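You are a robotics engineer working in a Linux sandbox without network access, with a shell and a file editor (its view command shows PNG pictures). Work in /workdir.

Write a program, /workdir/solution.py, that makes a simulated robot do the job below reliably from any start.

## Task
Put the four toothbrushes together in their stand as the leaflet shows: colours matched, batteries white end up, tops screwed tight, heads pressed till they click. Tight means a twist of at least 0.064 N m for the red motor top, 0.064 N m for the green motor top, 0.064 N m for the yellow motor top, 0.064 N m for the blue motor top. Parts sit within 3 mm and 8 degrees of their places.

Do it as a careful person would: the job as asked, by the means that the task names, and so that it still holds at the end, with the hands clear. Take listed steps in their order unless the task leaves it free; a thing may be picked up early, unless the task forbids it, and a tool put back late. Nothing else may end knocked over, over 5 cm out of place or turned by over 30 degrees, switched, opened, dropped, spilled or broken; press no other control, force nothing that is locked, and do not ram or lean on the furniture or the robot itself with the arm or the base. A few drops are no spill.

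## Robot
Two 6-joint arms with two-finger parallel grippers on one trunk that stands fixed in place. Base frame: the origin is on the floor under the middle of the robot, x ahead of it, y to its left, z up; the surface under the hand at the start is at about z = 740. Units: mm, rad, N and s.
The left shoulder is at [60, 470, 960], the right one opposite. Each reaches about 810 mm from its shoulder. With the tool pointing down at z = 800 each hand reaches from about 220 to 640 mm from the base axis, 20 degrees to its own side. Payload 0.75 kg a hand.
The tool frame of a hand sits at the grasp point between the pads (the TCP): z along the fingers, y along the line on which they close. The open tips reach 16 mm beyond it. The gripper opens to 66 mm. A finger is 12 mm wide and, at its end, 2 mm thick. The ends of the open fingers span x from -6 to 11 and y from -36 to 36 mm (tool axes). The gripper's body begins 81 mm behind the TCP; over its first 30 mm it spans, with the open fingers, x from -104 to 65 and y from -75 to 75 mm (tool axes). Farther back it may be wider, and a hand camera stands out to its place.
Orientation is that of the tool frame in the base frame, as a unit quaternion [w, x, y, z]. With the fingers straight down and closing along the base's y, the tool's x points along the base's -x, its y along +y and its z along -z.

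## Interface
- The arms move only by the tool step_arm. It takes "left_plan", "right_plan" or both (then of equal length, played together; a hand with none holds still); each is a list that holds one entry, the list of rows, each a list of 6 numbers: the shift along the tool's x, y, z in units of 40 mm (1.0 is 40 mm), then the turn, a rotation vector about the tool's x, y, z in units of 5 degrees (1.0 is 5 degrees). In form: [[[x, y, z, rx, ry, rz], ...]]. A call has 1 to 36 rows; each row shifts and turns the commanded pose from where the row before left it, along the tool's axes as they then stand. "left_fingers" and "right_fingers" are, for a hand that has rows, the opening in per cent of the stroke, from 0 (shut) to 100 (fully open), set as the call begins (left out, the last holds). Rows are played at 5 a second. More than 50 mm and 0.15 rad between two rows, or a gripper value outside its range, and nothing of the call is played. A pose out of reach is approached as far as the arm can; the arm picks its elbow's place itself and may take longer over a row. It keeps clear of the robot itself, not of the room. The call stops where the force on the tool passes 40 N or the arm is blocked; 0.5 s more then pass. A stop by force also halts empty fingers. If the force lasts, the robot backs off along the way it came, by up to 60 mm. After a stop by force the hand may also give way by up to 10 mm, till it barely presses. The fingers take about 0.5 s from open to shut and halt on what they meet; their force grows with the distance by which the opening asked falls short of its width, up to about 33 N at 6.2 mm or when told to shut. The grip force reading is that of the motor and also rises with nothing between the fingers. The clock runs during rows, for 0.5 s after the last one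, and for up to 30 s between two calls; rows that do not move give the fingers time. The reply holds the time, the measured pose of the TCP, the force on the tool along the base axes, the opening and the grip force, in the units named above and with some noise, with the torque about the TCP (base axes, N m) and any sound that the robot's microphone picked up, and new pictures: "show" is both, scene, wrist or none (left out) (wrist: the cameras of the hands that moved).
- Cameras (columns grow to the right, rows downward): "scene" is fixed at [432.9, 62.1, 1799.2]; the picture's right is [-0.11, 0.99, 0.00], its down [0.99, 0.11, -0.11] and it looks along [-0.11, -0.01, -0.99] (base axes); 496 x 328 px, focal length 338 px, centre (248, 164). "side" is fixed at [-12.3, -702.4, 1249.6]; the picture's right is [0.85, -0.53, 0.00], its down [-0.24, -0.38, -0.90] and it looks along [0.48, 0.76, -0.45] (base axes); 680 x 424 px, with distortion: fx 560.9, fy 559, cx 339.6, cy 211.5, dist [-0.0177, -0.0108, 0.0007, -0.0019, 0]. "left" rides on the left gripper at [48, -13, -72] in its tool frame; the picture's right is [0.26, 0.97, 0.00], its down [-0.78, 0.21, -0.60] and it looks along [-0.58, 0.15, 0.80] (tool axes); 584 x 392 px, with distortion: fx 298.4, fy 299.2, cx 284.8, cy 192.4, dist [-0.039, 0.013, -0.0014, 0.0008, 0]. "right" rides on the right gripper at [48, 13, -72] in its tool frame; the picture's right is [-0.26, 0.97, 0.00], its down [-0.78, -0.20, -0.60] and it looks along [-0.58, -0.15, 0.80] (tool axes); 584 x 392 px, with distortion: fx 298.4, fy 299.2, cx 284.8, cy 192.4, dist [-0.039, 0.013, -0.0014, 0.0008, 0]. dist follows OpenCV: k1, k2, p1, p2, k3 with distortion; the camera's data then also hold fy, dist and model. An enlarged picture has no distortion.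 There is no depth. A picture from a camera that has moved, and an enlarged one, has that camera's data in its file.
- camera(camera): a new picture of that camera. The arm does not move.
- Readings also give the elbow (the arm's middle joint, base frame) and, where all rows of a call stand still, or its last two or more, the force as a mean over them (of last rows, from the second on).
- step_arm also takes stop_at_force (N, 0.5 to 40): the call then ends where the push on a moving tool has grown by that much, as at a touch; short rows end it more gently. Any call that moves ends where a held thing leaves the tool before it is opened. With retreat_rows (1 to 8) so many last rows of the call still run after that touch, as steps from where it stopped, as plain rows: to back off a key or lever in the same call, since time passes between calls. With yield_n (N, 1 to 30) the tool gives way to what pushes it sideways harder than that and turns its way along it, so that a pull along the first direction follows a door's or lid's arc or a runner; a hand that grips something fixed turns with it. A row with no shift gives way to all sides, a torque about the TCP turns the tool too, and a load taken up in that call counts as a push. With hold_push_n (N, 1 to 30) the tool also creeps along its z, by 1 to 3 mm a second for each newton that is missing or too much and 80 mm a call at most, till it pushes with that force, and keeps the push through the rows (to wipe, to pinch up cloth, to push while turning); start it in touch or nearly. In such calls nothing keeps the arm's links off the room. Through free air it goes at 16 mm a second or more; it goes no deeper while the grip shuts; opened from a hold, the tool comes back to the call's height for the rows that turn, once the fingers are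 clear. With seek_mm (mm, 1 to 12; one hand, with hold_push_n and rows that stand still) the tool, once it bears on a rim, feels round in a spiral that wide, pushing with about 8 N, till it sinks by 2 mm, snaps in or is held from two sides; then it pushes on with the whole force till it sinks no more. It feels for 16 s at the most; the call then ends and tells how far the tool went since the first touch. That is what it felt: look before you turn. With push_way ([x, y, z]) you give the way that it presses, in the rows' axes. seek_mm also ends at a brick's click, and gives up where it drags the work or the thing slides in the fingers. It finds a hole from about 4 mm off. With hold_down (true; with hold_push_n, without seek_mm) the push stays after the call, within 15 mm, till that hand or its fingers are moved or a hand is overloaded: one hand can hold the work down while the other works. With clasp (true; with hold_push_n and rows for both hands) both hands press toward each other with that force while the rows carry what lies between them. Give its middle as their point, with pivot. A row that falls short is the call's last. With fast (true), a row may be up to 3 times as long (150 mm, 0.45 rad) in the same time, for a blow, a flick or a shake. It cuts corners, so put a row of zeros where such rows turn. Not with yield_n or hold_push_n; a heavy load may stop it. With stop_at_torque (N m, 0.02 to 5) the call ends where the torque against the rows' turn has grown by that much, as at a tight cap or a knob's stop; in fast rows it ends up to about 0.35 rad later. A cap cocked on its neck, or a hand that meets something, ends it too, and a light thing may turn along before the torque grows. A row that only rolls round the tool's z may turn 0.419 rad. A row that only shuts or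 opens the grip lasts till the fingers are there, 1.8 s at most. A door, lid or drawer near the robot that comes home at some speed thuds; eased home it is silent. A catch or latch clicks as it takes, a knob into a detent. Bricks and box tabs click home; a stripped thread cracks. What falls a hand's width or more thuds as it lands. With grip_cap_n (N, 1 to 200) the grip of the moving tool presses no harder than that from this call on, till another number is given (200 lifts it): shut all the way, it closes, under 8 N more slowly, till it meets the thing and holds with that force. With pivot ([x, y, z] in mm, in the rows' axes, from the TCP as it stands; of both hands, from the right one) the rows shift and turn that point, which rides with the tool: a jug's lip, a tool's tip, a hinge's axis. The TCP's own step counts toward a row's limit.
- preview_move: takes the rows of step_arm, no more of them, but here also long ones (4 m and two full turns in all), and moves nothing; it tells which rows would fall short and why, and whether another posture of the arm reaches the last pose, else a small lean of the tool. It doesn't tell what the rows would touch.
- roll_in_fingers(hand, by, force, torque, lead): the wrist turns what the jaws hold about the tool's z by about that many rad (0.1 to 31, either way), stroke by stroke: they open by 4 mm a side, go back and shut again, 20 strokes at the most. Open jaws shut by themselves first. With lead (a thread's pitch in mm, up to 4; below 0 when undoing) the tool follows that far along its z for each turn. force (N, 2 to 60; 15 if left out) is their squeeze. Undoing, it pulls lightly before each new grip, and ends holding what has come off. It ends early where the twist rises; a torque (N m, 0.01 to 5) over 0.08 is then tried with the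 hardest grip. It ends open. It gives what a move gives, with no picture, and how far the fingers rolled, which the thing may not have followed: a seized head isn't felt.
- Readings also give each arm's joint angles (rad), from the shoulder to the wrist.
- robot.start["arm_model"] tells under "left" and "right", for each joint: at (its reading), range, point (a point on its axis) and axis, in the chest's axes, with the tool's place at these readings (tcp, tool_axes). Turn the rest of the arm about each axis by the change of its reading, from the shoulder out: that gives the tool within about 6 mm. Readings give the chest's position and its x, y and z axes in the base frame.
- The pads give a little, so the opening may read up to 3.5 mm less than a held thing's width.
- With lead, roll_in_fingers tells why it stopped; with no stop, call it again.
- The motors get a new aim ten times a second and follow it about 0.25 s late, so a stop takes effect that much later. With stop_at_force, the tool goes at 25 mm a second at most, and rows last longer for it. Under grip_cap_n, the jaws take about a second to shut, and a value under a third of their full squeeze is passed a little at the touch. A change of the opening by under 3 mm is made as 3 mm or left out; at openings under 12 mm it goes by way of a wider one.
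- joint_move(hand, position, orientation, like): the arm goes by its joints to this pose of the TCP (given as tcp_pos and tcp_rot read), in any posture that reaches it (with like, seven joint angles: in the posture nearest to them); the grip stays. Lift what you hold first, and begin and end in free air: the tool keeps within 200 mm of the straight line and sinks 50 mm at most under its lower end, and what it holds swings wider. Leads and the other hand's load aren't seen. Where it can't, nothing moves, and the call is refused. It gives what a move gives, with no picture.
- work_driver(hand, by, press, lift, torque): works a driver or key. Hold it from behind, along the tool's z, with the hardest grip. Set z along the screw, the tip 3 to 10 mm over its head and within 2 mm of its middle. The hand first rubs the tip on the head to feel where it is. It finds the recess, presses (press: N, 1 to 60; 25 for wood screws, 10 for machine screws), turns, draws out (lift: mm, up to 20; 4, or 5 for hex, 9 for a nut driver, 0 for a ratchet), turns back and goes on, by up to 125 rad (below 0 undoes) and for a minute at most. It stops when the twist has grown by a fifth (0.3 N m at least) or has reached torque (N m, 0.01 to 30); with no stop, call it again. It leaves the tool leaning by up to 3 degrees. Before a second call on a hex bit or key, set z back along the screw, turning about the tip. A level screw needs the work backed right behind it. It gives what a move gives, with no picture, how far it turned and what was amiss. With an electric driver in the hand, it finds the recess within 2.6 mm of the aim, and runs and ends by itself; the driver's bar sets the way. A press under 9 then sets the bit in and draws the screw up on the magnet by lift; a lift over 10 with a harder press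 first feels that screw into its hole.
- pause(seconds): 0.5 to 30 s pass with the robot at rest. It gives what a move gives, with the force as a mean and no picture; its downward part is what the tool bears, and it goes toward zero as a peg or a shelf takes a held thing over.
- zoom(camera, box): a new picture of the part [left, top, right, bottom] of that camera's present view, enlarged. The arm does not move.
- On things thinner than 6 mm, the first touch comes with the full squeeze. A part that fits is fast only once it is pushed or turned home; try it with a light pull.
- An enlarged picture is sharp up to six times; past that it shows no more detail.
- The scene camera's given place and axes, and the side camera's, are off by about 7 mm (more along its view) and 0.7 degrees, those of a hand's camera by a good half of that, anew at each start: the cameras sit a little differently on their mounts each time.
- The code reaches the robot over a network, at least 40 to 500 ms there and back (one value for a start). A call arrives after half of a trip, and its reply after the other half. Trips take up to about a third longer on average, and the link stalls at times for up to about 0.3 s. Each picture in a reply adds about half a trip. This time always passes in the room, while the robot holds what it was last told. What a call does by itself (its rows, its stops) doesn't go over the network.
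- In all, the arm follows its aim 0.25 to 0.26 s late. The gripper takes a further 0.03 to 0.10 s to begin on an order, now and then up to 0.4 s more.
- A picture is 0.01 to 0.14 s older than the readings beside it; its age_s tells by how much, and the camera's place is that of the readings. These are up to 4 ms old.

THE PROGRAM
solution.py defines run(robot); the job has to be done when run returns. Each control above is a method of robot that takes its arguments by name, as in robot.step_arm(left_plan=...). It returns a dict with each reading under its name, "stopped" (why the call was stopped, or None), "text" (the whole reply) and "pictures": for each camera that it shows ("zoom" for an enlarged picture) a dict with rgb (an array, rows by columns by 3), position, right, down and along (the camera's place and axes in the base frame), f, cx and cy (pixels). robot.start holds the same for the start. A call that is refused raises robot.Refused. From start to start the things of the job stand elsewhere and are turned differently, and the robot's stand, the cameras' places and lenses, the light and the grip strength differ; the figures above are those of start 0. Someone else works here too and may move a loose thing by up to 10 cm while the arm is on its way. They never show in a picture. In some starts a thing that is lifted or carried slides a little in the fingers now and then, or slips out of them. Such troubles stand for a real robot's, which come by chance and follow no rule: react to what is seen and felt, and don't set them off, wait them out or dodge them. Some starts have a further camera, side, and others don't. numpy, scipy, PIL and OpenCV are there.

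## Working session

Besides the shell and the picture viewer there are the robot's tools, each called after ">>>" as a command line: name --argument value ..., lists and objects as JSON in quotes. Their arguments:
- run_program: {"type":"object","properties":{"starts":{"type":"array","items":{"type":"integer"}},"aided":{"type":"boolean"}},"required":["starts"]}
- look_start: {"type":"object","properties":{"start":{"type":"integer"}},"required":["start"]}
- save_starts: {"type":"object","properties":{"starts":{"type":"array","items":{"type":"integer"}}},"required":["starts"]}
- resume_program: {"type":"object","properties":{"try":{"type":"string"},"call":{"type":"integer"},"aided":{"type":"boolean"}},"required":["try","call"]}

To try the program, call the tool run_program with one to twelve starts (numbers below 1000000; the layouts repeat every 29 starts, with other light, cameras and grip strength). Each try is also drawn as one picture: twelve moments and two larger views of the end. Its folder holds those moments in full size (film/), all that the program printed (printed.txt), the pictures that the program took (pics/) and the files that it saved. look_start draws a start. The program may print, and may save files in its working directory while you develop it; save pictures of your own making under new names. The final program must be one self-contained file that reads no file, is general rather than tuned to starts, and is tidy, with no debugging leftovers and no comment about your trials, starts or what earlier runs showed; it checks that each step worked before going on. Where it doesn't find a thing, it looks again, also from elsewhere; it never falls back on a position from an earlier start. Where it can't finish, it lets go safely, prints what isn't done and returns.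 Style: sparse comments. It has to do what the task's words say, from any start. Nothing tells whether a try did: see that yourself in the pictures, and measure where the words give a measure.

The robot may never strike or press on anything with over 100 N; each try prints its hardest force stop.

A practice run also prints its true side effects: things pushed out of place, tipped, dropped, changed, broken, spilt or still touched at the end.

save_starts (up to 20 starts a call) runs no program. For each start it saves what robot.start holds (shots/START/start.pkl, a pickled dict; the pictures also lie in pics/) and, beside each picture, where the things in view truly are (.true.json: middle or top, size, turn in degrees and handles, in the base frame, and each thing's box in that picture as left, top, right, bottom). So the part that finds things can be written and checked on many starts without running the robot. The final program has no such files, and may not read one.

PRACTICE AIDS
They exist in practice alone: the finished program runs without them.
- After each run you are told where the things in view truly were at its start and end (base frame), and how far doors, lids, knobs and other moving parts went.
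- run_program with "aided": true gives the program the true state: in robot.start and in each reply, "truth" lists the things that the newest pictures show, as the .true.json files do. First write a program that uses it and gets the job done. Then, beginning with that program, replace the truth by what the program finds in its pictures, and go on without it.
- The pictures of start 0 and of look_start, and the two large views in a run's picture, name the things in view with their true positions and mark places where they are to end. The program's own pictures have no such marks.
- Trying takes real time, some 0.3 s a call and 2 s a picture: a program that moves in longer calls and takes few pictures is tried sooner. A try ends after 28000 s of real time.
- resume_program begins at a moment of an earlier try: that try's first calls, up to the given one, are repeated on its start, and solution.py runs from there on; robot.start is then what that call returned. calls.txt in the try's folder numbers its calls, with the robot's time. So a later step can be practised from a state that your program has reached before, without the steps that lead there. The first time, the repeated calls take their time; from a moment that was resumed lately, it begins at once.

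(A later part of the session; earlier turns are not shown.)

```bash
cd /workdir && cat src/20_vision.py; cat src/45_eyes.py
```

```text
# ---------------------------------------------------------------- pictures

# hue, half width of the hue band, least saturation
HUES = {'red': (1, 12, 0.5), 'green': (132, 28, 0.36), 'blue': (222, 17, 0.42),
        'yellow': (48, 9, 0.52), 'purple': (270, 26, 0.3), 'cyan': (196, 22, 0.2),
        'towel': (44, 8, 0.6), 'shirt': (182, 28, 0.2)}
TINTS = {'red': (1, -0.8, -0.2), 'green': (-0.8, 1, -0.2), 'blue': (-0.7, -0.3, 1),
         'yellow': (0, 1, -1), 'purple': (0, -1, 1), 'cyan': (-1.5, 0.5, 1),
         'light': (0, 0.2, 0.8), 'dark': (-0.4, -0.4, -0.2), 'mat': (-1.3, 0, 0.9)}


def shade(rgb, name):
    """A measure that is higher on things of this colour than on their usual backgrounds."""
    if name == 'vivid':
        return 1 - rgb.min(-1) / (rgb.max(-1) + 0.03)
    return np.log(np.maximum(rgb, 0) + 0.04) @ np.float32(TINTS[name])


def contrast(inner, outer, name):
    """How well the colours on the two sides of an edge suit a thing of this colour. Pale things may be
    lighter or darker than what lies behind them."""
    if name not in ('white', 'cyan'):
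        return ramp(shade(inner, name) - shade(outer, name), 0.04, 0.25)
    tone = np.log(np.maximum(inner, 0) + 0.04) - np.log(np.maximum(outer, 0) + 0.04)
    differs = np.maximum(ramp(np.ptp(tone, axis=-1), 0.04, 0.2), 0.7 * ramp(np.abs(tone.mean(-1)), 0.05, 0.25))
    chroma = np.ptp(inner, axis=-1) / (inner.max(-1) + 0.04)
    suits = ramp(chroma, 0.25, 0.15) if name == 'white' else ramp(shade(inner, 'cyan'), 0.05, 0.25)
    return differs * suits * ramp(inner.max(-1), -0.05, 0.18)


class View:
    """An undistorted picture, the pose of its camera and maps of the colours in it."""

    def __init__(self, picture, gains):
        rgb = picture['rgb']
        self.f = picture['f']
        self.centre = np.array([picture['cx'], picture['cy']]) - 0.5
        self.size = np.array(rgb.shape[1::-1])
        if 'dist' in picture:
            ideal = np.array([[self.f, 0, self.centre[0]], [0, self.f, self.centre[1]], [0, 0, 1]])
            real = ideal.copy()
            real[1, 1] = picture['fy']
            grid = cv2.initUndistortRectifyMap(real, np.array(picture['dist'], float), None, ideal,
                                               rgb.shape[1::-1], cv2.CV_32FC1)
            rgb = cv2.remap(rgb, *grid, cv2.INTER_CUBIC, borderMode=cv2.BORDER_REPLICATE)
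        self.rgb = cv2.GaussianBlur(rgb.astype(np.float32), (0, 0), 0.7) * np.float32(gains / 255)
        self.T = self.given = camera_pose(picture)
        self.gains, self.doubt = gains, 2.25 * np.eye(3)
        self.hidden = np.zeros(rgb.shape[:2], np.uint8)
        self.maps, self.slip, self.share = {}, np.zeros(3), 0

    @property
    def eye(self):
        return self.T[:3, 3]

    def balance(self, grey):
        self.gains = self.gains * grey.mean() / grey
        self.rgb, self.maps = self.rgb * np.float32(grey.mean() / grey), {}

    def map(self, name):
        if name not in self.maps:
            hue, sat, val = cv2.split(cv2.cvtColor(self.rgb, cv2.COLOR_RGB2HSV))
            if name in ('light', 'white'):
                m = ramp(sat, 0.24, 0.14) * ramp(val, 0.18, 0.28)
            else:
                middle, width, least = HUES[name]
                off = np.abs((hue - middle + 180) % 360 - 180)
                m = (ramp(off, width + 2.5, width - 2.5) * ramp(sat, least - 0.07, least + 0.07)
                     * ramp(val, 0.11, 0.16))
            self.maps[name] = m.astype(np.float32)
        return self.maps[name]

    def depth(self, X):
        return (X - self.eye) @ self.T[:3, 2]

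    def project(self, X):
        v = (X - self.eye) @ self.T[:3, :3]
        return np.clip(v[..., :2] / np.maximum(v[..., 2:], 1) * self.f + self.centre, -9999, 9999)

    def cast(self, uv, z):
        """The points at height z that these pixels show."""
        ray = np.insert((np.asarray(uv) - self.centre) / self.f, 2, 1, -1) @ self.T[:3, :3].T
        return self.eye + ray * (z - self.eye[2]) / np.minimum(ray[..., 2:], -1e-3)

    def frames(self, uv, margin):
        return ((uv > margin) & (uv < self.size - 1 - margin)).all(-1)

    def shows(self, uv, margin=3):
        return self.frames(uv, margin) & (self.at(self.hidden, uv) == 0)

    def at(self, image, uv):
        x, y = np.moveaxis(np.clip(uv + 0.5, 0, self.size - 1).astype(int), -1, 0)
        return image[y, x]

    def paint(self, mask, X, grow=0):
        """Fill the convex outline of the points X in a mask."""
        X = X[self.depth(X) > 4]
        if len(X) > 2:
            hull = cv2.convexHull(np.round(self.project(X) * 8).astype(np.int32))
            cv2.fillConvexPoly(mask, hull, 1, shift=3)
            if grow:
                cv2.polylines(mask, [hull], True, 1, int(2 * grow + 1), shift=3)


def camera_pose(picture):
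    U, _, V = np.linalg.svd(np.array([picture['right'], picture['down'], picture['along']]).T)
    return pose(U @ V, picture['position'])


def sample(image, uv):
    return cv2.remap(image, uv.astype(np.float32), None, cv2.INTER_LINEAR,
                     borderMode=cv2.BORDER_REPLICATE)


class Edges:
    """Points on a model's edges: place, direction of the edge, the way out, the map inside."""

    def __init__(self, pieces):
        pieces = [(X, t, out, np.full(len(X), name, 'U8')) for X, t, out, name in pieces]
        self.X, self.along, self.out, self.name = (
            np.concatenate([np.broadcast_to(p[k], p[0].shape) if k < 3 else p[k] for p in pieces])
            for k in range(4))

    def keep(self, chosen):
        self.X, self.along = self.X[chosen], self.along[chosen]
        self.out, self.name = self.out[chosen], self.name[chosen]
        return self

    def normals(self, eye):
        m = unit(np.cross(self.along, self.X - eye))
        return m * np.where(dot(m, self.out) < 0, -1, 1)[:, None]

    def search(self, view, reach, about):
        """Seek each edge within reach pixels. Gives the offsets of those that were found, their
        change with a twist of the model, and the number that should have been seen."""
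        self.keep(view.shows(view.project(self.X), 4) & (view.depth(self.X) > 20))
        if not len(self.X):
            return np.zeros(0), np.zeros((0, 6)), 0
        uv, m = view.project(self.X), self.normals(view.eye)
        n = m @ view.T[:3, :2]
        scale = view.f / view.depth(self.X) / norm(n)
        n = unit(n)
        deep = int(np.clip(1.5 * scale.mean(), 3, 10))
        t = np.arange(-int(reach) - deep, int(reach) + 4.0)
        lines = uv[:, None] + t[:, None] * n[:, None]
        beside = n[:, None, ::-1] * [1.5, -1.5]
        C = sum(sample(view.rgb, lines + k * beside) for k in (-1, 0, 1)) / 3
        inner = np.mean([C[:, deep - k:-3 - k] for k in range(2, deep + 1)], 0)
        outer = (C[:, deep + 2:-1] + C[:, deep + 3:]) / 2
        step = np.sqrt(norm(C[:, deep + 1:-2] - C[:, deep - 1:-4]))
        for name in set(self.name):
            step[self.name == name] *= contrast(inner[self.name == name], outer[self.name == name], name)
        t = t[deep:-3]
        offset = t[np.argmax(step * np.exp(-0.3 * (t / reach) ** 2), 1)]
        for _ in range(2):
            across = offset[:, None] + np.arange(-2.5, 2.6, 0.5)
            C = sample(view.rgb, uv[:, None] + across[..., None] * n[:, None])
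            inner, outer = C[:, :1], C[:, -1:]
            share = dot(C - outer, inner - outer) / (dot(inner - outer, inner - outer) + 1e-9)
            offset = offset + np.clip(np.clip(share, 0, 1).sum(1) / 2 - 2.75, -1, 1)
        found = (step.max(1) > 0.15) & view.shows(uv + offset[:, None] * n, 4)
        J = np.c_[m, np.cross(self.X - about, m)] * scale[:, None]
        return offset[found], J[found], len(uv)


def circle(centre, radius, axes=np.eye(3), count=24):
    a = (np.arange(count) + 0.5) * 2 * np.pi / count
    out = np.outer(np.cos(a), axes[:, 0]) + np.outer(np.sin(a), axes[:, 1])
    return centre + radius * out, np.cross(axes[:, 2], out), out


def rectangle(T, x0, x1, y0, y1, z, spacing):
    sides = []
    corners = np.array([[x0, y0, z], [x1, y0, z], [x1, y1, z], [x0, y1, z]], float)
    for a, b in zip(corners, np.roll(corners, -1, 0)):
        t = np.linspace(0, 1, int(norm(b - a) / spacing) + 3)[1:-1, None]
        along = unit(b - a)
        sides.append((apply(T, a + t * (b - a)), T[:3, :3] @ along, T[:3, :3] @ np.cross(along, UP)))
    return sides


def robust(offset, spread):
    return (1 + (offset / spread) ** 2) ** -2.0


# ---------------------------------------------------------------- looking

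class Eyes:
    """Takes pictures and finds out from where they were taken."""

    def __init__(self, link, arms):
        self.link, self.arms, self.stand = link, arms, None
        self.gains = {name: np.ones(3) for name in link.readings['pictures']}
        self.lenses = {arm: View(link.readings['pictures'][arm.side], np.ones(3)) for arm in arms}

    def fixed_views(self, name):
        """Enlarged views of the table from a fixed camera. The first call also finds the stand."""
        picture = self.link.call('camera', camera=name)['pictures'][name]
        whole = View(picture, self.gains[name])
        middle = self.enlarge(name, whole, np.array([[x, y, MAT] for x in (300, 560) for y in (-220, 320)]))
        stand = find_stand(middle)
        if stand is None:
            raise Trouble(f'the {name} camera does not show the stand')
        self.stand, self.gains[name] = self.stand or stand, middle.gains
        whole = View(picture, middle.gains)
        whole.T = self.stand.T @ inv(stand.T) @ middle.T @ inv(middle.given) @ whole.given
        tiles = [apply(self.stand.T, [[x + i, y + j, MAT + 20] for i in (-125, 125) for j in (-160, 160)])
                 for x, y in ((-80, -300), (-80, 0), (-80, 300), (130, -300), (130, 300))]
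        return [self.enlarge(name, whole, tile) for tile in tiles]

    def plain_view(self, arm, picture):
        """A hand camera's picture at the pose that the calibration gives, with the fingers masked."""
        view = View(picture, self.gains[arm.side])
        for hand in self.arms:
            hand.refresh()
        view.T = arm.T @ arm.camera @ inv(arm.read_pose() @ arm.mount) @ view.given
        for hand, side in product(self.arms, (-1, 1)):
            if hand is arm or side * unit(view.eye - hand.T[:3, 3]) @ hand.T[:3, 1] > -0.3:
                view.paint(view.hidden, apply(hand.T, finger_corners(hand.reading('gripper_width'), side)))
        grow = np.ones((int(view.f / (60 if len(arm.sightings) > 5 else 10)) | 1,) * 2, np.uint8)
        dark = cv2.dilate((view.rgb.max(2) < 0.2).astype(np.uint8), np.ones((5, 5), np.uint8))
        view.hidden = cv2.dilate(view.hidden, grow) & dark | cv2.erode(view.hidden, grow)
        return view

    def hand_view(self, arm, picture, parts):
        """The same, placed by the stand where that is in sight, which also improves the calibration."""
        view, J = self.plain_view(arm, picture), arm.camera_at(arm.read)[1]
        doubt = J @ arm.spread @ J.T + np.linalg.inv(SLACK)
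        blur = np.sqrt(np.trace(doubt[3:, 3:]))
        fingers = view.hidden.copy()
        for part in parts:
            part.paint(view, view.hidden, 2)
        if blur > 0.6 * DEG:
            aim_roughly(view, self.stand)
            doubt = np.linalg.inv(certainty([15, 15, 15, 4, 4, 4]))
        found = locate(view, self.stand, np.linalg.inv(doubt * 4), view.f * min(0.033, 8 * blur))
        if found:
            if not arm.sightings:
                view.balance(self.stand.grey(view))
                self.gains[arm.side] = view.gains
            arm.learn(arm.read, view.T, *found)
            arm.correct((view.T @ inv(arm.camera) - arm.T)[:3, 3])
        else:
            view.T = arm.T @ arm.camera
        view.doubt = arm.doubt = (0.5 if found else 4) * np.eye(3)
        view.hidden = fingers
        return view

    def zoom(self, name, view, X):
        """The part of a view that shows the points X, enlarged six times at the most."""
        uv = view.project(X)
        half = view.size / 2 * np.clip((np.ptp(uv, axis=0) / view.size).max(), 1 / 6, 1)
        middle = np.clip((uv.min(0) + uv.max(0)) / 2, half, view.size - half)
        box = [int(round(x)) for x in np.r_[middle - half, middle + half]]
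        return self.link.call('zoom', camera=name, box=box)['pictures']['zoom']

    def enlarge(self, name, view, X):
        close = View(self.zoom(name, view, X), self.gains[name])
        close.T = view.T @ inv(view.given) @ close.given
        return close

    def close_up(self, arm, X):
        lens = self.lenses[arm]
        lens.T = arm.T @ arm.camera
        shown = lens.frames(lens.project(X), -20)
        return self.plain_view(arm, self.zoom(arm.side, lens, X[shown] if shown.any() else X))
```

```bash
cd /workdir && cat src/40_arm.py
```

```text
# ---------------------------------------------------------------- arms

UPPER_ARM, FOREARM, HAND = np.array([59.55, 0, 300]), 300.0, 199.744
TOOL = rot_y(np.pi / 2)
DOWN = rot_y(np.pi)
STROKE = 66.0
JOINTS = [0, 1, 3, 4, 5, 6]
# calibration: shift of the base, joint offsets, sag of the joints per N m, camera mount
SPREAD = np.r_[[12, 12, 6], np.array([2, 1, 1, 4, 2, 3]) * DEG,
               np.array([1e-3, 0.04, 0.08, 0.5, 0.5, 0.5]) * DEG, [4, 4, 6], [0.45 * DEG] * 3]
SOFTNESS = 1e-3 / np.array([200, 270, 450, 150, 300, 20])
SLACK = certainty([0.3, 0.3, 0.3, 0.07, 0.07, 0.07])


class Link:
    """The robot, its latest readings, and whether a click has been heard."""

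    def __init__(self, robot):
        self.robot, self.readings, self.clicked = robot, robot.start, False

    def call(self, control, **arguments):
        try:
            reply = getattr(self.robot, control)(**arguments)
        except self.robot.Refused as refusal:
            raise Trouble(f'{control} was refused: {refusal}') from None
        if 'left_tcp_pos' in reply:
            self.readings = reply
        self.clicked = self.clicked or bool(re.search('heard:.*(snap|click)', reply['text']))
        return reply


class Arm:
    """An arm with its calibration. q are true joint angles, read and command those of the motors."""

    def __init__(self, link, side):
        self.link, self.side, self.sign = link, side, 1 if side == 'right' else -1
        start = link.readings
        model = start['arm_model'][side]
        self.shoulder = np.add(start['chest position'], model['point'][1]).round()
        self.low, self.high = np.array(model['range'])[JOINTS].T
        self.mount = inv(self.read_pose()) @ camera_pose(start['pictures'][side])
        self.fix, self.spread = np.zeros(len(SPREAD)), np.diag(SPREAD ** 2)
        self.sightings = []
        self.opening, self.held, self.hold = STROKE, None, None
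        self.nudge, self.doubt = np.zeros(3), 4 * np.eye(3)
        self.refresh()
        self.command, self.sense, self.wider = self.read, np.ones(6), np.zeros(6)

    def reading(self, name):
        return self.link.readings[f'{self.side}_{name}']

    def read_pose(self):
        return pose(Rotation.from_quat(np.roll(self.reading('tcp_rot'), -1)).as_matrix(),
                    self.reading('tcp_pos'))

    def chain(self, q):
        """The tool's pose, a point on each joint's axis, and the axes."""
        s = self.sign
        R1 = rot_z(s * q[0])
        elbow = self.shoulder + R1 @ rot_y(q[1]) @ UPPER_ARM
        R3 = R1 @ rot_y(q[1] + q[2] - np.pi / 2)
        wrist = elbow + FOREARM * R3[:, 0]
        R5 = R3 @ rot_x(s * q[3]) @ rot_y(q[4])
        T = pose(R5 @ rot_x(s * q[5]) @ TOOL, wrist + HAND * R5[:, 0])
        return (T, np.array([self.shoulder, self.shoulder, elbow, wrist, wrist, wrist]),
                np.array([s * UP, R1[:, 1], R1[:, 1], s * R3[:, 0], R5[:, 1], s * R5[:, 0]]))

    def jacobian(self, q, about):
        _, points, axes = self.chain(q)
        return np.vstack([np.cross(axes, about - self.base - points).T, axes.T])

    def weight(self, q):
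        """Roughly the torque of gravity at each joint."""
        T, points, axes = self.chain(q)
        moment = np.zeros((6, 3))
        for mass, centre, joints in ((0.8, 0.3 * points[1] + 0.7 * points[2], 2),
                                     (0.8, points[2:4].mean(0), 3),
                                     (0.9, apply(T, [-8, 0, -105]), 6)):
            moment[:joints] += mass * (centre - points[:joints])
        return 0.00981 * (moment[:, 0] * axes[:, 1] - moment[:, 1] * axes[:, 0])

    def error(self, q):
        return self.fix[3:9] + self.fix[9:15] * self.weight(q)

    @property
    def base(self):
        return self.fix[:3] + self.nudge

    def tool(self, q):
        return shifted(self.chain(q)[0], self.base)

    @property
    def camera(self):
        """The camera's pose in the tool's axes."""
        return self.mount @ pose(exp_rot(self.fix[18:]), self.fix[15:18])

    def solve_all(self, T):
        """Joint angles for poses of the tool, and the room that they leave to every limit."""
        x, y, z = np.moveaxis(T[..., :3, 3] - self.base - HAND * T[..., :3, 2] - self.shoulder, -1, 0)
        a, r = norm(UPPER_ARM), np.hypot(x, y)
        d = np.hypot(r, z)
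        lean = np.arctan2(r, z) - np.arccos(np.clip((a * a + d * d - FOREARM ** 2) / (2 * a * d), -1, 1))
        heading, pitch = np.arctan2(y, x), np.arctan2(a * np.cos(lean) - z, r - a * np.sin(lean))
        M = np.swapaxes(rot_z(heading) @ rot_y(pitch), -1, -2) @ T[..., :3, :3] @ TOOL.T
        q2, s = lean - np.arctan2(UPPER_ARM[0], UPPER_ARM[2]), self.sign
        q = np.stack([s * heading, q2, pitch + np.pi / 2 - q2, s * np.arctan2(M[..., 1, 0], -M[..., 2, 0]),
                      np.arccos(np.clip(M[..., 0, 0], -1, 1)), s * np.arctan2(M[..., 0, 1], M[..., 0, 2])], -1)
        motors = q - self.fix[3:9]
        room = np.minimum(motors - self.low, self.high - motors).min(-1)
        return q, np.min([room, (a + FOREARM - 1 - d) / 100, (r - 110) / 200, (q[..., 4] - 0.2) / 2], 0)

    def solve(self, T, margin=0.05):
        q, room = self.solve_all(T)
        return q if room > margin else None

    def refresh(self):
        """Take in the readings; the tool's pose adds digits to the joint angles."""
        q, T = np.array(self.reading('joint angles'))[JOINTS], self.read_pose()
        model = self.chain(q)[0]
        scale = np.array([10] * 3 + [1600] * 3)
        J = self.jacobian(q, model[:3, 3] + self.base) * scale[:, None]
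        self.read = q + np.linalg.solve(J.T @ J + np.eye(6) * 1e7,
                                        J.T @ (twist(model, T, model[:3, 3]) * scale))
        self.q = self.read + self.error(self.read)
        self.T = self.tool(self.q)
        if self.held:
            self.held.T = self.T @ self.hold

    def balls(self, opening=0):
        """The hand and what it holds, in the tool's axes."""
        hand = hand_balls(max(self.reading('gripper_width'), opening), self.sign)
        return np.vstack([hand, self.held.balls(self.hold)]) if self.held else hand

    def bulk(self, *poses):
        """The forearm and the hand as balls, as they stand and at more poses."""
        balls = []
        for T in (self.T, *poses):
            elbow, wrist = self.chain(self.solve_all(T)[0])[1][2:4] + self.base
            balls += [np.c_[np.linspace(elbow, wrist, 8), np.full(8, 42)], placed(T, self.balls())]
        return np.vstack(balls)

    def aim(self, target, distance, R, down=-0.25):
        """The pose with these axes from which the camera sees the target ahead of the fingers."""
        C = self.camera
        return pose(R, target - R @ (distance * C[:3, :3] @ unit([0, down, 1]) + C[:3, 3]))

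    def correct(self, shift):
        """Take the hand to lie this far from where it was thought to be, until it travels on."""
        self.nudge = self.nudge + shift
        self.refresh()

    def camera_at(self, read):
        """The camera's true pose at these motor angles and its change with the calibration."""
        q = read + self.error(read)
        T = self.tool(q) @ self.camera
        J = self.jacobian(q, T[:3, 3])
        return T, np.hstack([np.eye(6, 3), J, J * self.weight(read), np.kron(np.eye(2), T[:3, :3])])

    def learn(self, read, T, H, g):
        """Add a sighting of the stand and fit the calibration to all of them."""
        slack = H @ np.linalg.inv(H + SLACK)
        self.sightings.append((read, T, H - slack @ H, g - slack @ g))
        self.nudge = np.zeros(3)
        for _ in range(4 if len(self.sightings) < 10 else 1):
            A, b = np.diag(SPREAD ** -2.0), -self.fix / SPREAD ** 2
            for read, T, H, g in self.sightings:
                model, J = self.camera_at(read)
                off = twist(T, model, T[:3, 3])
                trust = 1 if len(self.sightings) < 10 else 1 / (1 + off @ H @ off / 60)
                A, b = A + trust * J.T @ H @ J, b + trust * J.T @ (g - H @ off)
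            self.spread = np.linalg.inv(A)
            self.fix = self.fix + self.spread @ b
        self.refresh()

    def lag(self, q, sense):
        """How far friction leaves the motors from their command as they turn up (1) or down (-1)."""
        load = self.weight(q)[1]
        return np.where(sense > 0, [-2.3, -1.3 * load, -5.5, -2, 0.5, -3],
                        [2.3, 3.7 * load, 2.5, 2, 4, 3]) * 1e-3 - sense * self.wider

    def follow(self, path, opening=None, rest=0, free=True, **options):
        """Go through true joint angles, one to a row, with commands that take up the friction."""
        at, before, commands = self.read, self.sense, [self.command]
        for q in path:
            want = q - self.error(q)
            moves = np.abs(want - at) > 8e-4
            self.sense = np.where(moves, np.sign(want - at), self.sense)
            at = np.where(moves, want, at)
            commands.append(np.where(moves, at - self.lag(q, self.sense), commands[-1]))
        reply = self.play(commands + commands[-1:] * rest, opening, **options)
        if free:
            surprise = (self.read - at) * (commands[-1] != commands[0])
            self.command = self.command + 0.55 * surprise
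            self.wider = np.clip(self.wider - 0.06 * surprise * (self.sense - before), -1.5e-3, 6e-3)
        return reply

    def play(self, commands, opening=None, show=None, **options):
        """Send a chain of motor commands, of which the first is the present one."""
        rows, A = [], self.chain(commands[0])[0]
        for a, b in zip(commands, commands[1:]):
            D, roll = inv(A) @ self.chain(b)[0], (a == b)[:5].all()
            count = int(max(norm(D[:3, 3]) / 44, norm(log_rot(D[:3, :3])) / (0.4 if roll else 0.135))) + 1
            for k in range(1, count + 1):
                B = self.chain(a + (b - a) * k / count)[0]
                D, A = inv(A) @ B, B
                rows.append(np.r_[D[:3, 3] / 40, log_rot(D[:3, :3]) / (5 * DEG)].round(9).tolist())
        if opening is not None and not self.held:
            self.opening = float(np.clip(opening, 0, STROKE))
            options[f'{self.side}_fingers'] = 100 * self.opening / STROKE
        rows = rows or [[0.0] * 6]
        while rows:
            batch, rows = rows[:36], rows[36:]
            if show and not rows:
                options['show'] = show
            reply = self.link.call('step_arm', **{f'{self.side}_plan': [batch]}, **options)
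            if reply['stopped']:
                break
        self.refresh()
        self.command = commands[-1]
        if reply['stopped']:
            self.command = self.read
        elif 'hold_push_n' in options:
            self.recover_command(A[:3, :3])
        if reply['stopped'] and 'hold_push_n' not in options:
            raise Trouble(reply['stopped'])
        return reply

    def recover_command(self, R):
        """A push has moved the command. It has kept its axes R; the joints with little play tell the rest."""
        guess = self.read - self.lag(self.q, self.sense)
        J = self.jacobian(guess, np.zeros(3))[3:]
        gain = J.T * np.array([2, 14, 6, 3, 3, 4])[:, None] ** 2
        self.command = guess + gain @ np.linalg.solve(J @ gain, log_rot(R @ self.chain(guess)[0][:3, :3].T))

    def straight(self, T, step=20, start=None):
        """Joint angles along the straight way to a pose, or None."""
        A = self.T if start is None else start
        d = twist(A, T, A[:3, 3])
        count = int(max(norm(d[:3]) / step, norm(d[3:]) / 0.1)) + 1
        path = [self.solve(twisted(A, d * k / count, A[:3, 3]), -0.05) for k in range(count + 1)]
        if any(q is None for q in path) or np.abs(np.diff(path, axis=0)).max() > 0.6:
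            return None
        return path[1:]

    def swing(self, q, start=None):
        """Joint angles along an even turn of all joints, easing out at the end."""
        q0 = self.q if start is None else start
        poses = [self.chain(q0 + (q - q0) * t)[0] for t in np.linspace(0, 1, 7)]
        steps = np.array([twist(a, b, a[:3, 3]) for a, b in zip(poses, poses[1:])])
        count = int(6 * max(norm(steps[:, :3]).max() / 40, norm(steps[:, 3:]).max() / 0.13)) + 1
        return [q0 + (q - q0) * t for t in np.r_[1:count, count - 0.3, count] / count]

    def foot(self, T):
        """The point that fine moves are for: the foot of the held part, else the grasp point."""
        return (T @ self.hold if self.held else T)[:3, 3]

    def line(self, T, step=20, **options):
        """Go straight. The shoulder has much play, so the other joints spare it a small turn back."""
        path = self.straight(T, step)
        if path is None:
            raise Trouble('the straight way is out of reach')
        ahead = (np.array(path)[:, 1] - self.q[1]) * self.sense[1]
        behind = np.maximum.accumulate(np.maximum(ahead, 0)) - ahead
        if behind.max() < 0.01:
            K = np.linalg.inv(self.jacobian(path[-1], self.foot(T))) * [0.15, 0.15, 0.7, 0.01, 0.01, 0.01]
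            path = path + np.outer(behind * self.sense[1], K @ K[1] / (K[1] @ K[1]))
        return self.follow(path, **options)

    def settle(self, T, step, across, along, way=UP, **options):
        """Go to a pose, and correct till it is met closely enough across a way and along it."""
        self.line(T, step, rest=1, **options)
        for count in range(7):
            off = self.foot(T) - self.foot(self.T)
            if norm(np.cross(off, way)) < across and abs(off @ way) < along or count > 2 and norm(off) < along + 6:
                return
            self.line(shifted(T, -np.clip(off @ way, -along / 2, along / 2) * way), rest=1)
        raise Trouble(f'the {self.side} hand does not get to its place')

    def close(self, width, force=200):
        self.follow([], opening=0, rest=3, grip_cap_n=force)
        if not self.grips(width):
            raise Trouble('the fingers did not close on the part')

    def grips(self, width):
        return -3.5 < self.reading('gripper_width') - width < 1.5

    def open(self, opening):
        self.held = None
        self.follow([], opening=opening, rest=2)

    def bear_down(self, force, path=(), rest=0, **options):
        """Keep pushing straight down, through a path or at rest. The shoulder's play is taken up first."""
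        self.sense = np.where(np.arange(6) == 1, 1, self.sense)
        play = (self.read - self.lag(self.q, self.sense) - self.command) * (np.arange(6) == 1)
        if play[1] > 0.008:
            self.play([self.command, self.command + play])
        return self.follow(path, rest=rest, free=False, hold_push_n=force,
                           push_way=(-self.T[2, :3]).tolist(), **options)

    def draw(self, poses, rest):
        """Go through some poses while bearing down lightly, and go on bearing down."""
        path, start = [], self.T
        for T in poses:
            T = shifted(T, (self.foot(self.T) - self.foot(T))[2] * UP)
            leg, start = self.straight(T, 1.6, start), T
            if leg is None:
                raise Trouble('the straight way is out of reach')
            path += leg
        path = np.array(path)
        path[:, 1] = np.maximum.accumulate(np.maximum(path[:, 1], self.q[1]))
        self.bear_down(2.5, [self.q] * 2 + list(path), rest)

    def press(self, forces, depth):
        """Press straight down with one force after the other, till it clicks or has sunk by a depth; then ease off."""
        start, trim = self.T, np.zeros(6)
        J = self.jacobian(self.q, start[:3, 3])
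        self.sense = np.where(J[2] < 0, 1, -1)
        lag = self.lag(self.q, self.sense)
        for force in forces:
            if self.link.clicked or start[2, 3] - self.T[2, 3] > depth:
                break
            T = shifted(start, (self.T[2, 3] - start[2, 3]) * UP)
            q = self.solve_all(T)[0]
            try:
                self.play([self.command] + [q - self.error(q) - lag - force * SOFTNESS * J[2] + trim] * 3)
            except Trouble:
                break
            trim += 0.7 * np.linalg.solve(J, twist(self.T, T, T[:3, 3]) * [1, 1, 0, 1, 1, 1])
        self.play([self.command] + [self.read - lag] * 2)
```

```bash
cd /workdir && cat dev/log.py; cat dev/util.py; cat tmp/ri.py; cat tmp/lp.py; cat src/10_geometry.py | sed -n 1,124p | grep -n "^def \|^class \|^import\|^from"
```

```text
import pickle as _pk, os as _os, time as _time, sys as _sys, builtins as _bi, traceback as _tb
np.set_printoptions(precision=1,suppress=True,linewidth=220)
START=int(_os.getcwd().split('start')[-1].split('_')[0])
_logf=open('log.pkl','wb'); _txt=open('log.txt','w'); NCALL=[0]; _t0=_time.time(); NOW=[0]; LAST={}; DEPTH=[0]; JOB=[None]; TRUTH={}
import types as _ty
_m=_ty.ModuleType('sol'); _sys.modules['sol']=_m
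for _k,_v in list(globals().items()):
    if isinstance(_v,type) and _v.__module__==__name__: _v.__module__='sol'; setattr(_m,_k,_v)
def rec(kind,**d): _pk.dump(dict(kind=kind,n=NCALL[0],**d),_logf); _logf.flush()
def _f(x):
    if isinstance(x,(float,np.floating)): return f'{x:.2f}'
    if isinstance(x,Arm): return x.side
    return str(x)
def say(*a): _bi.print(f'[{NCALL[0]} {NOW[0]:.0f}s]'+' '*DEPTH[0],*map(_f,a),file=_txt,flush=True)
LIMIT=(9500,9); NTRY=[0]
def print(*a): NTRY[0]+=1; say('PRINT',*a); _bi.print(f'[{NCALL[0]}]',' '.join(map(str,a)).replace('Trying again: ','')[:60])
_call=Link.call
def _logged(self,control,**kw):
    if _time.time()-_t0>LIMIT[0] or NTRY[0]>LIMIT[1]: raise RuntimeError('dev limit')
    r=_call(self,control,**kw); NCALL[0]+=1; NOW[0]=r.get('time_s',NOW[0])
    f=sorted(_os.listdir('pics'),key=lambda n:(int(n.split('_')[0]),n))[-1] if r['pictures'] else None
    for p in r['pictures'].values(): p['file']=LAST['file']='pics/'+f
    rec('call',name=control,kw=kw,r={k:v for k,v in r.items() if k!='pictures'},file=f,wall=_time.time()-_t0)
    for t in r.get('truth') or []: TRUTH[t['name']]=t
    LAST['truth']=r.get('truth') or LAST.get('truth',[])
    extra=[x[:150] for x in r['text'].split('\n') if not x.startswith(('left_','right_','time_s','chest','left joints','right joints','pictures','truth','stops so far'))]
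    if control not in('zoom','camera') and extra: say('>',extra)
    return r
Link.call=_logged
def _wrap(cls,name,before=None,after=None):
    f=getattr(cls,name)
    def g(self,*a,**k):
        s=before(self,*a,**k) if before else None; DEPTH[0]+=1
        try: r=f(self,*a,**k)
        except Trouble as e: say('!!',name,e); raise
        finally: DEPTH[0]-=1
        try: after and after(self,r,s,*a,**k)
        except Exception: say('LOGBUG',name,_tb.format_exc()[-300:])
        return r
    setattr(cls,name,g)
_vi=View.__init__
def _view_init(self,picture,gains): _vi(self,picture,gains); self.file=picture.get('file')
View.__init__=_view_init
def keep(tag,v,parts,**k):
    rec('fit',tag=tag,file=v.file,T=v.T,gains=v.gains,hidden=np.packbits(v.hidden>0),parts=[copy(p) for p in parts if p is not None and p.solids],**k)
def _hv(self,v,pred,arm,*a,**k):
    d=twist(pred,v.T,arm.T[:3,3]); LAST['view']=v
    rec('view',file=v.file,side=arm.side,T=v.T,pred=pred,located=v.doubt[0,0]<1,gains=v.gains,tool=arm.T,read=arm.read,width=arm.reading('gripper_width'),camera=arm.camera,fix=arm.fix)
    say('view',v.file[5:-4],'innov' if v.doubt[0,0]<1 else 'unlocated',*([d[:3],'nudge',arm.nudge] if v.doubt[0,0]<1 else []))
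_wrap(Eyes,'hand_view',lambda s,arm,*a,**k:arm.camera_at(arm.read)[0],_hv)
_wrap(Eyes,'close_up',None,lambda s,r,*a,**k:LAST.update(close=r))
_fit=fit_part
def fit_part(part,*a,**k):
    r=_fit(part,*a,**k); LAST.setdefault('shares',[]).append(round(float(r),2)); return r
def shares(): return LAST.pop('shares',[])
def tilt(p): return round(angle(p.axis,UP)/DEG)
def gdesc(G): return round(np.arctan2(-G[2,0],-G[2,2])/DEG)
def near_truth(p):
    c=[t for t in LAST.get('truth',[]) if p.kind in t['name'] and (p.kind in('battery','head') or p.colour in t['name'])]
    if not c: return ''
    t=min(c,key=lambda t:norm(t['centre']-p.middle)); return f"TRUE {t['centre']} t{t['tilt']} y{t['yaw']}"
def snapshot(job):
    d={k:v for k,v in job.__dict__.items()}; link=job.link; rb,rd=link.robot,link.readings; link.robot=link.readings=None
    _pk.dump(d,open(f'state_{NCALL[0]}.pkl','wb')); link.robot,link.readings=rb,rd
def _mount(s,kind,brush,*a): JOB[0]=s; say('=== MOUNT',kind,brush); snapshot(s)
_wrap(Job,'mount',_mount)
for _n in('run_down','tighten'): _wrap(Job,_n,lambda s,b,n=_n:(say('===',n,b),JOB.__setitem__(0,s),snapshot(s)))
for _n in('let_go','put_away','set_down','insert','offer'): _wrap(Job,_n,lambda s,*a,n=_n,**k:say(n))
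_wrap(Job,'survey',lambda s:say('survey'),lambda s,r,_:(shares(),say('found',len(s.world.parts),'of',len(s.loose),*[f'{p}{p.middle.round().astype(int)}t{tilt(p)}' for p in s.world.parts]),rec('world',world=s.world)))
_wrap(Planner,'plan',None,lambda s,m,*a:say('plan',s.part,m.arm,'cost',m.cost,'take',gdesc(m.take),'give',gdesc(m.give),'open',m.opening,'tip s',apply(m.take,16*UP)[2],'' if m.final else f'STAGE {m.goal[:3,3]} {m.goal[:3,2]}'))
_wrap(Job,'measure',lambda s,arm,p,v:(p.middle,shares()),lambda s,r,o,arm,p,v:(say('measure',p,r,'moved',p.middle-o[0],'tilt',tilt(p),'nudge',arm.nudge,shares()[:8],near_truth(p)),keep('measure',LAST['close'],[p],truth=near_truth(p))))
_wrap(Job,'refind',None,lambda s,r,_,p,v,rad,*a:say('refind',p,r,p.middle) if rad>50 or not r else None)
def _sh(s,r,o,arm,own,second=None,others=()):
    say('held',r,'foot',arm.held.point(0)-o[0][:3,3],'turn',log_rot(arm.held.T[:3,:3]@o[0][:3,:3].T)/DEG,shares(),[round(float(v.share),2) for v in (own,second) if v],near_truth(arm.held))
    for v in [own]+[second]*bool(second): keep('held',v,[arm.held,*others])
_wrap(Job,'see_held',lambda s,arm,*a,**k:(arm.held.T,shares()),_sh)
_wrap(Job,'align',lambda s,arm,v,*a:(v.eye.copy(),shares()),lambda s,r,o,arm,v,b,h:say('align',arm,v.eye-o[0],shares()) if b.solids else None)
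_wrap(Job,'watch',None,lambda s,v,o,spy,t,*a,**k:say('watch',spy,'from',(v.eye-t).round()))
_wrap(Job,'inspect',lambda s,*a:shares(),lambda s,r,o,arm,b,p:(say('inspect',p,r,p.point(0)-b.foot-SEAT[p.kind]*UP,log_rot(p.T[:3,:3])/DEG,shares(),near_truth(p)),keep('inspect',LAST['close'],[p,b])))
_wrap(Job,'top_height',lambda s,*a:shares(),lambda s,r,o,h,t:(say('top z',r,shares(),near_truth(t)),keep('topz',LAST['close'],[t])))
_wrap(Arm,'settle',lambda s,T,*a,**k:NCALL[0],lambda s,r,o,T,*a,**k:say('settle',s.foot(T)-s.foot(s.T),'n',NCALL[0]-o,'bend',s.q[2]-.19))
def _bd(s,r,T,force,path=(),rest=0,**k):
    say('bear',force,k.get('seek_mm',''),'moved',s.T[:3,3]-T[:3,3],*(['foot',s.held.point(0)-min((b.foot for b in JOB[0].world.brushes.values()),key=lambda f:norm(f-s.held.point(0)))] if s.held else []),'F',s.reading('wrist_force'),'Tq',s.reading('wrist_torque'))
_wrap(Arm,'bear_down',lambda s,*a,**k:s.T,_bd)
_wrap(Arm,'press',lambda s,*a:s.T,lambda s,r,T,*a:say('press',s.link.clicked,s.T[:3,3]-T[:3,3]))
_wrap(Arm,'close',None,lambda s,r,*a:say('closed',s.reading('gripper_width'),s.reading('grip_force')))
_pd=plan_draw
def plan_draw(*a):
    way,lean=_pd(*a); say('draw way',way,'lean',norm(lean)/DEG); return way,lean
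_ps=plan_hold
def plan_hold(*a):
    h,G,s=_ps(*a); say('hold',h,gdesc(G),G[2,3],'turn',gdesc(s.poses[0]),s.sweep/DEG,s.cost); return h,G,s
_run=run; _init=Job.__init__; RESUME=(open('/workdir/tmp/resume.txt').read().split() if _os.path.exists('/workdir/tmp/resume.txt') else None)
def run(robot):
    if robot.start['time_s']>0:
        def init(self,robot):
            self.__dict__.update(_pk.load(open(RESUME[0],'rb'))); self.link.robot,self.link.readings=robot,robot.start; NCALL[0]=int(RESUME[0].split('_')[-1][:-4])
        Job.__init__=init; Job.calibrate=lambda s:None
    try: _run(robot)
    except Exception as e: say(_tb.format_exc()); _bi.print('CRASH',repr(e)[:100])
    finally: say('END wall',_time.time()-_t0,'cpu',_time.process_time())
import sys,json,glob,pickle,os; sys.path.insert(0,'/workdir'); sys.path.insert(0,'/workdir/dev')
from sol import *
import sol
from mont import mont
np.set_printoptions(precision=2,suppress=True,linewidth=170)
def loadpic(f):
    p=json.load(open(f[:-4]+'.json')); p['rgb']=cv2.imread(f)[:,:,::-1].copy(); return p
def canvas(v,k=1): return cv2.resize(np.clip(v.rgb[:,:,::-1]*255,0,255).astype(np.uint8),None,fx=k,fy=k,interpolation=cv2.INTER_CUBIC)
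def dots(im,v,X,col=(255,0,255),k=1):
    for u in v.project(X[v.depth(X)>5]): cv2.circle(im,tuple(np.round(((u+.5)*k-.5)*8).astype(int)),5,col,-1,cv2.LINE_AA,3)
    return im
def load(run):
    out=[]
    with open(run+'/log.pkl','rb') as f:
        while True:
            try: out.append(pickle.load(f))
            except (EOFError,pickle.UnpicklingError): return out

def logview(run,x):
    v=View(loadpic(run+'/'+x['file']),x['gains']); v.T=x['T']
    if 'hidden' in x: v.hidden=np.unpackbits(x['hidden'])[:v.hidden.size].reshape(v.hidden.shape).astype(v.hidden.dtype)
    return v
def showfit(v,parts,k=1):
    im=canvas(v,k)
    for p in parts: dots(im,v,p.edges(v).X,k=k)
    return im
def renew_part(p):
    if p.kind=='brush':
        kinds,slack=p.kinds,p.slack; p.kinds,p.solids,p.length=[],[],0
        for k in kinds: p.add(k)
        p.slack=slack
        if os.environ.get('NOSHAFT') and 'top' in kinds: p.solids[2].colours[-1]=''
    else: p.solids=SHAPES[p.kind]
    return p
def renew(job):
    for p in job.world.parts+list(job.world.brushes.values()): renew_part(p)
    job.__dict__.setdefault('gone',[]); return job
import sys; sys.path.insert(0,'/workdir/dev')
from util import *
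def trial(v,b,xy,others):
    p=Part('ring',b.colour,pose(p=b.point(SEAT['ring']))); p.covered=FLOOR+SEAT['ring']+2; prior=certainty([xy,xy,3,.5,.5,15])
    return best_fit(lambda t:(fit_part(t,[v],prior,others=others),t),[p.at(shifted(p.T,l*UP)) for l in (0,5,10,16)],.03)
pos=[];neg=[];IM=[]
for run in sorted(glob.glob('/workdir/runs/035_start*')):
    L=load(run); prev=None
    for x in L:
        if x['kind']=='fit' and x['parts'][0].kind=='ring' and len(x['parts'])>1:
            b=renew_part(x['parts'][1])
            if x['tag']=='inspect':
                v=logview(run,x); r=[trial(v,b,xy,[]) for xy in (.4,.8)]; pos.append([r[0][0],r[1][0],r[1][1].point(0)[2]-FLOOR-SEAT['ring']])
                if r[1][0]<.62 and len(IM)<8:
                    q=r[1][1]; e=q.edges(v); off,J,c=e.search(v,3,q.middle); im=canvas(v); dots(im,v,e.X); IM.append(im)
            elif x['tag']=='held' and prev is not None and prev['n']==x['n'] and 'zoom' in x['file']:
                v=logview(run,x); neg.append([trial(v,b,xy,[])[0] for xy in (.4,.8)])
            prev=x
pos=np.array(pos);neg=np.array(neg)
print(np.percentile(pos,[0,10,25,50,100],axis=0).T, np.percentile(neg,[50,90,100],axis=0).T,len(pos),len(neg))
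IM=[cv2.resize(i,(380,255),interpolation=cv2.INTER_AREA) for i in IM]; IM+=[0*IM[0]]*(-len(IM)%4); cv2.imwrite('/workdir/tmp/m.png',np.vstack([np.hstack(IM[i:i+4]) for i in range(0,len(IM),4)]))
import sys; sys.path.insert(0,'/workdir/dev')
from sv import *
gd=lambda G: round(np.arctan2(-G[2,0],-G[2,2])/DEG)
for S,k in((122,2),):
    run=f'/workdir/runs/033_start{S}'
    for j,(n,job,hands,fixed,w,calls) in enumerate(surveys(run)):
        if j==k: break
    job.world.brushes=w.brushes; renew(job); job.world.parts=[]; job.loose=[('head','cyan')]*sum('head' not in b.kinds for b in w.brushes.values())
    job.identify(hands+fixed); b=[b for b in w.brushes.values() if 'head' not in b.kinds][0]
    for p in job.world.parts:
        if p.axis[2]<.9:
            t=time.time(); o=[]
            for _ in range(3):
                try: m=Planner(job.world,job.arms,p).plan(job.on(b,RELEASE['head']))
                except Trouble as e: o.append(str(e)); break
                o.append(f"{m.arm.side} {m.cost:.1f} tilt{gd(m.take)} {'final' if m.final else m.goal[:3,3].round()}")
                if m.final: break
                p.T=m.goal
            print(S,k,o,round(time.time()-t,1))
6:import re
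7:from collections import namedtuple
8:from copy import copy
9:from functools import partial
10:from itertools import product
12:import cv2
13:import numpy as np
14:from scipy.ndimage import distance_transform_edt
15:from scipy.linalg import block_diag
16:from scipy.spatial.transform import Rotation
23:class Trouble(Exception):
29:def rot(a, i, j):
38:def rot_x(a):
42:def rot_y(a):
46:def rot_z(a):
50:def exp_rot(v):
54:def log_rot(R):
58:def norm(v):
62:def unit(v):
67:def dot(a, b):
71:def pose(R=np.eye(3), p=(0, 0, 0)):
80:def apply(T, X):
86:def placed(T, balls):
90:def shifted(T, d):
94:def twisted(T, d, about):
100:def twist(A, B, about):
105:def turn_onto(a, b):
113:def angle(a, b):
117:def certainty(sigmas, axes=np.eye(3)):
123:def ramp(x, lo, hi):
```

```bash
cd /workdir && export OMP_NUM_THREADS=1 OPENBLAS_NUM_THREADS=1; cp -r src tmp/src_035; grep -h "inspect head" runs/035_start*/log.txt | cut -c1-150 | awk '{$1="";$2="";print}' | head -40; grep -h "inspect top\|inspect [a-z]* top" runs/035_start128/log.txt | cut -c1-200; sed -n 100,124p src/10_geometry.py
```

```text
  inspect head True [ 0.1 0.2 -0.1] [ 0.3 -0.4 -1.7] [0.93, 0.92, 0.68, 0.53, 0.76, 0.93, 0.91, 0.81, 0.74] TRUE [514.0, 233.0, 784.0] t0
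  inspect head True [-0.2 0.2 0. ] [ 0.3 -0.1 0.7] [0.92, 0.92, 0.88, 0.74, 0.8, 0.85, 0.93, 0.74, 0.74] TRUE [432.0, 150.0, 928.0] t0 y
  inspect head True [-0. 0.4 0. ] [ 0.9 0.5 -1.8] [0.95, 0.95, 0.62, 0.3, 0.75, 0.83, 0.95, 0.73, 0.66] TRUE [434.0, 88.0, 927.0] t1 y-
  inspect head True [ 0.5 0.1 -0.2] [ 0.1 -0.8 -1.6] [0.94, 0.95, 0.5, 0.33, 0.75, 0.94, 0.91, 0.76, 0.68] TRUE [434.0, 88.0, 927.0] t0 y-
  inspect head True [0. 0.2 0. ] [ 0.2 0.2 -2.3] [0.91, 0.92, 0.83, 0.69, 0.8, 0.91, 0.89, 0.86, 0.71] TRUE [514.0, 183.0, 784.0] t0 y-90
  inspect head True [ 0.1 0.2 -0.2] [ 0.4 0.1 -0.4] [0.7, 0.65, 0.36, 0.18, 0.53, 0.69, 0.69, 0.52, 0.49] TRUE [433.0, 102.0, 928.0] t1 y
  inspect head True [-0.1 0.2 -0.3] [ 0.2 -0.3 -1.5] [0.93, 0.93, 0.82, 0.5, 0.83, 0.91, 0.93, 0.79, 0.73] TRUE [433.0, 42.0, 928.0] t0 y-
  inspect head True [ 0.4 -0. 0.4] [-0.4 0.6 -0.7] [0.96, 0.96, 0.4, 0.26, 0.76, 0.96, 0.72, 0.76, 0.67] TRUE [433.0, 40.0, 927.0] t0 y-
  inspect head True [0.1 0.2 0.2] [ 0.2 0.2 -3.2] [0.93, 0.93, 0.83, 0.64, 0.78, 0.93, 0.9, 0.81, 0.72] TRUE [564.0, 184.0, 784.0] t0 y-90
  inspect head True [-0.2 0.1 -0.4] [ 0.1 -0.4 -1.2] [0.92, 0.92, 0.71, 0.3, 0.79, 0.85, 0.92, 0.74, 0.69] TRUE [483.0, 104.0, 927.0] t1 y
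  inspect head True [-0.1 0.2 -0.3] [ 0.2 -0.4 -1.6] [0.92, 0.92, 0.74, 0.3, 0.76, 0.85, 0.92, 0.74, 0.67] TRUE [484.0, 41.0, 927.0] t0 y-
  inspect head True [ 0. -0.1 -0.3] [-0.4 0.7 0.9] [0.95, 0.95, 0.7, 0.32, 0.79, 0.96, 0.91, 0.77, 0.65] TRUE [484.0, 41.0, 927.0] t0 y-
  inspect head True [ 0.1 -0.1 -0.1] [-0.1 -0.2 -1.2] [0.97, 0.97, 0.66, 0.36, 0.75, 0.97, 0.86, 0.76, 0.66] TRUE [564.0, 184.0, 784.0] t0
  inspect head True [-0. 0.1 -0.5] [-0.1 -0.6 1.2] [0.92, 0.92, 0.74, 0.33, 0.89, 0.89, 0.92, 0.86, 0.77] TRUE [484.0, 103.0, 928.0] t1
  inspect head True [-0.1 0.3 -0.8] [ 0.4 -0.2 0. ] [0.94, 0.94, 0.06, 0.36, 0.76, 0.84, 0.95, 0.73, 0.53] TRUE [484.0, 41.0, 927.0] t0 y
  inspect head True [ 0.1 0. -0.6] [ 0.5 -1.6 -0.3] [0.95, 0.95, 0.44, 0.34, 0.85, 0.95, 0.94, 0.9, 0.79] TRUE [484.0, 41.0, 927.0] t0 y-
  inspect head True [-0. 0.1 0. ] [ 0.1 -0.4 1.8] [0.9, 0.89, 0.61, 0.41, 0.8, 0.86, 0.84, 0.82, 0.71] TRUE [514.0, 233.0, 784.0] t0 y-
  inspect head True [-0. -0.1 1.1] [-0.3 -0.1 -0.5] [0.83, 0.83, 0.54, 0.21, 0.68, 0.83, 0.83, 0.63, 0.63] TRUE [434.0, 152.0, 929.0] t0
  inspect head True [-0.1 0.3 -0.3] [ 0.4 -0.2 0.6] [0.95, 0.95, 0.08, 0.52, 0.86, 0.92, 0.95, 0.83, 0.75] TRUE [434.0, 90.0, 927.0] t1 y
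  inspect head True [ 0.5 -0.1 0.2] [-0.1 -0.8 -1. ] [0.95, 0.95, 0.51, 0.31, 0.57, 0.95, 0.84, 0.76, 0.59] TRUE [434.0, 90.0, 927.0] t0 y
  inspect head True [-0. 0.2 0.9] [ 0.3 -0. -0.4] [0.94, 0.94, 0.94, 0.74, 0.83, 0.94, 0.94, 0.85, 0.78] TRUE [564.0, 183.0, 784.0] t0
  inspect head True [-0.3 0.1 -0.3] [ 0.2 0.3 -0.1] [0.9, 0.9, 0.36, 0.3, 0.75, 0.83, 0.9, 0.67, 0.65] TRUE [486.0, 101.0, 927.0] t1 y-90
  inspect head True [-0.1 0.3 -0.7] [ 0.4 0.1 -2.2] [0.89, 0.89, 0.7, 0.55, 0.76, 0.88, 0.89, 0.72, 0.66] TRUE [486.0, 40.0, 927.0] t1 y-
  inspect head True [-0.1 -0.2 -0.6] [-0.3 0.2 0.8] [0.95, 0.95, 0.44, 0.39, 0.81, 0.95, 0.79, 0.8, 0.69] TRUE [485.0, 39.0, 927.0] t0 y
  inspect head True [ 0.2 -0.1 0.2] [-0.3 0.3 0.7] [0.89, 0.89, 0.76, 0.33, 0.68, 0.89, 0.87, 0.71, 0.58] TRUE [483.0, -84.0, 928.0] t1
  inspect head True [-0.2 0.3 -0.4] [ 0.6 0.6 -0.3] [0.88, 0.88, 0.37, 0.39, 0.72, 0.82, 0.88, 0.66, 0.62] TRUE [484.0, 103.0, 927.0] t1
  inspect head True [-0.1 0.1 -0.1] [-0. -0.4 -0.8] [0.89, 0.88, 0.85, 0.51, 0.79, 0.87, 0.89, 0.8, 0.71] TRUE [484.0, 41.0, 927.0] t0 y-
  inspect head True [-0. -0. -0.7] [ 0.1 -0.6 1.8] [0.96, 0.96, 0.43, 0.2, 0.75, 0.96, 0.91, 0.76, 0.68] TRUE [484.0, -22.0, 927.0] t1 y
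  inspect head True [-0. -0. -0.2] [-0.1 0.2 -1.8] [0.94, 0.94, 0.94, 0.44, 0.78, 0.94, 0.83, 0.76, 0.71] TRUE [564.0, 183.0, 784.0] t0
  inspect head True [-0.2 0.2 0.1] [ 0.2 -0.3 0.2] [0.91, 0.91, 0.74, 0.41, 0.77, 0.83, 0.9, 0.75, 0.65] TRUE [484.0, 101.0, 928.0] t0 y
  inspect head True [-0. 0.3 0.1] [ 0.2 -0.7 -1.2] [0.95, 0.95, 0.69, 0.51, 0.84, 0.9, 0.95, 0.78, 0.72] TRUE [484.0, 39.0, 927.0] t1 y-
  inspect head True [-0. -0.1 -0.5] [-0.1 -0.1 0.6] [0.96, 0.96, 0.27, 0.26, 0.78, 0.96, 0.9, 0.76, 0.7] TRUE [484.0, 39.0, 927.0] t0 y-9
[468 1147s]  inspect blue top True [ 0.6 -1.1  6.8] [-1.7  0.5 16.6] [0.2, 0.85, 0.44, 0.33] 
[552 1324s]  inspect red top True [0.3 0.8 7.1] [ 1.   0.4 -7.5] [0.27, 0.88, 0.88, 0.33] TRUE [434.0, 101.0, 874.0] t0 y-71.0
[654 1571s]  inspect green top False [0. 0. 0.] [ 0.   0.  -0.3] [0.07, 0.06, 0.06, 0.05] TRUE [426.0, 31.0, 875.0] t6 y175.0
def twist(A, B, about):
    """The motion about a point that takes A to B; the inverse of twisted."""
    return np.r_[apply(B @ inv(A), about) - about, log_rot(B[:3, :3] @ A[:3, :3].T)]


def turn_onto(a, b):
    """The smallest rotation that takes direction a to direction b."""
    axis = np.cross(a, b)
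    if norm(axis) < 1e-9:
        axis = np.cross(a, [0.6, 0.64, 0.48])
    return exp_rot(unit(axis) * np.arccos(np.clip(a @ b, -1, 1)))


def angle(a, b):
    return np.arccos(np.clip(unit(a) @ unit(b), -1, 1))


def certainty(sigmas, axes=np.eye(3)):
    """Information matrix of a pose with these spreads (mm, degrees) along and about the axes."""
    B = np.kron(np.eye(2), axes)
    return B @ np.diag(np.multiply(sigmas, [1, 1, 1, DEG, DEG, DEG]) ** -2.0) @ B.T


def ramp(x, lo, hi):
    return np.clip((x - lo) / (hi - lo), 0, 1)
```

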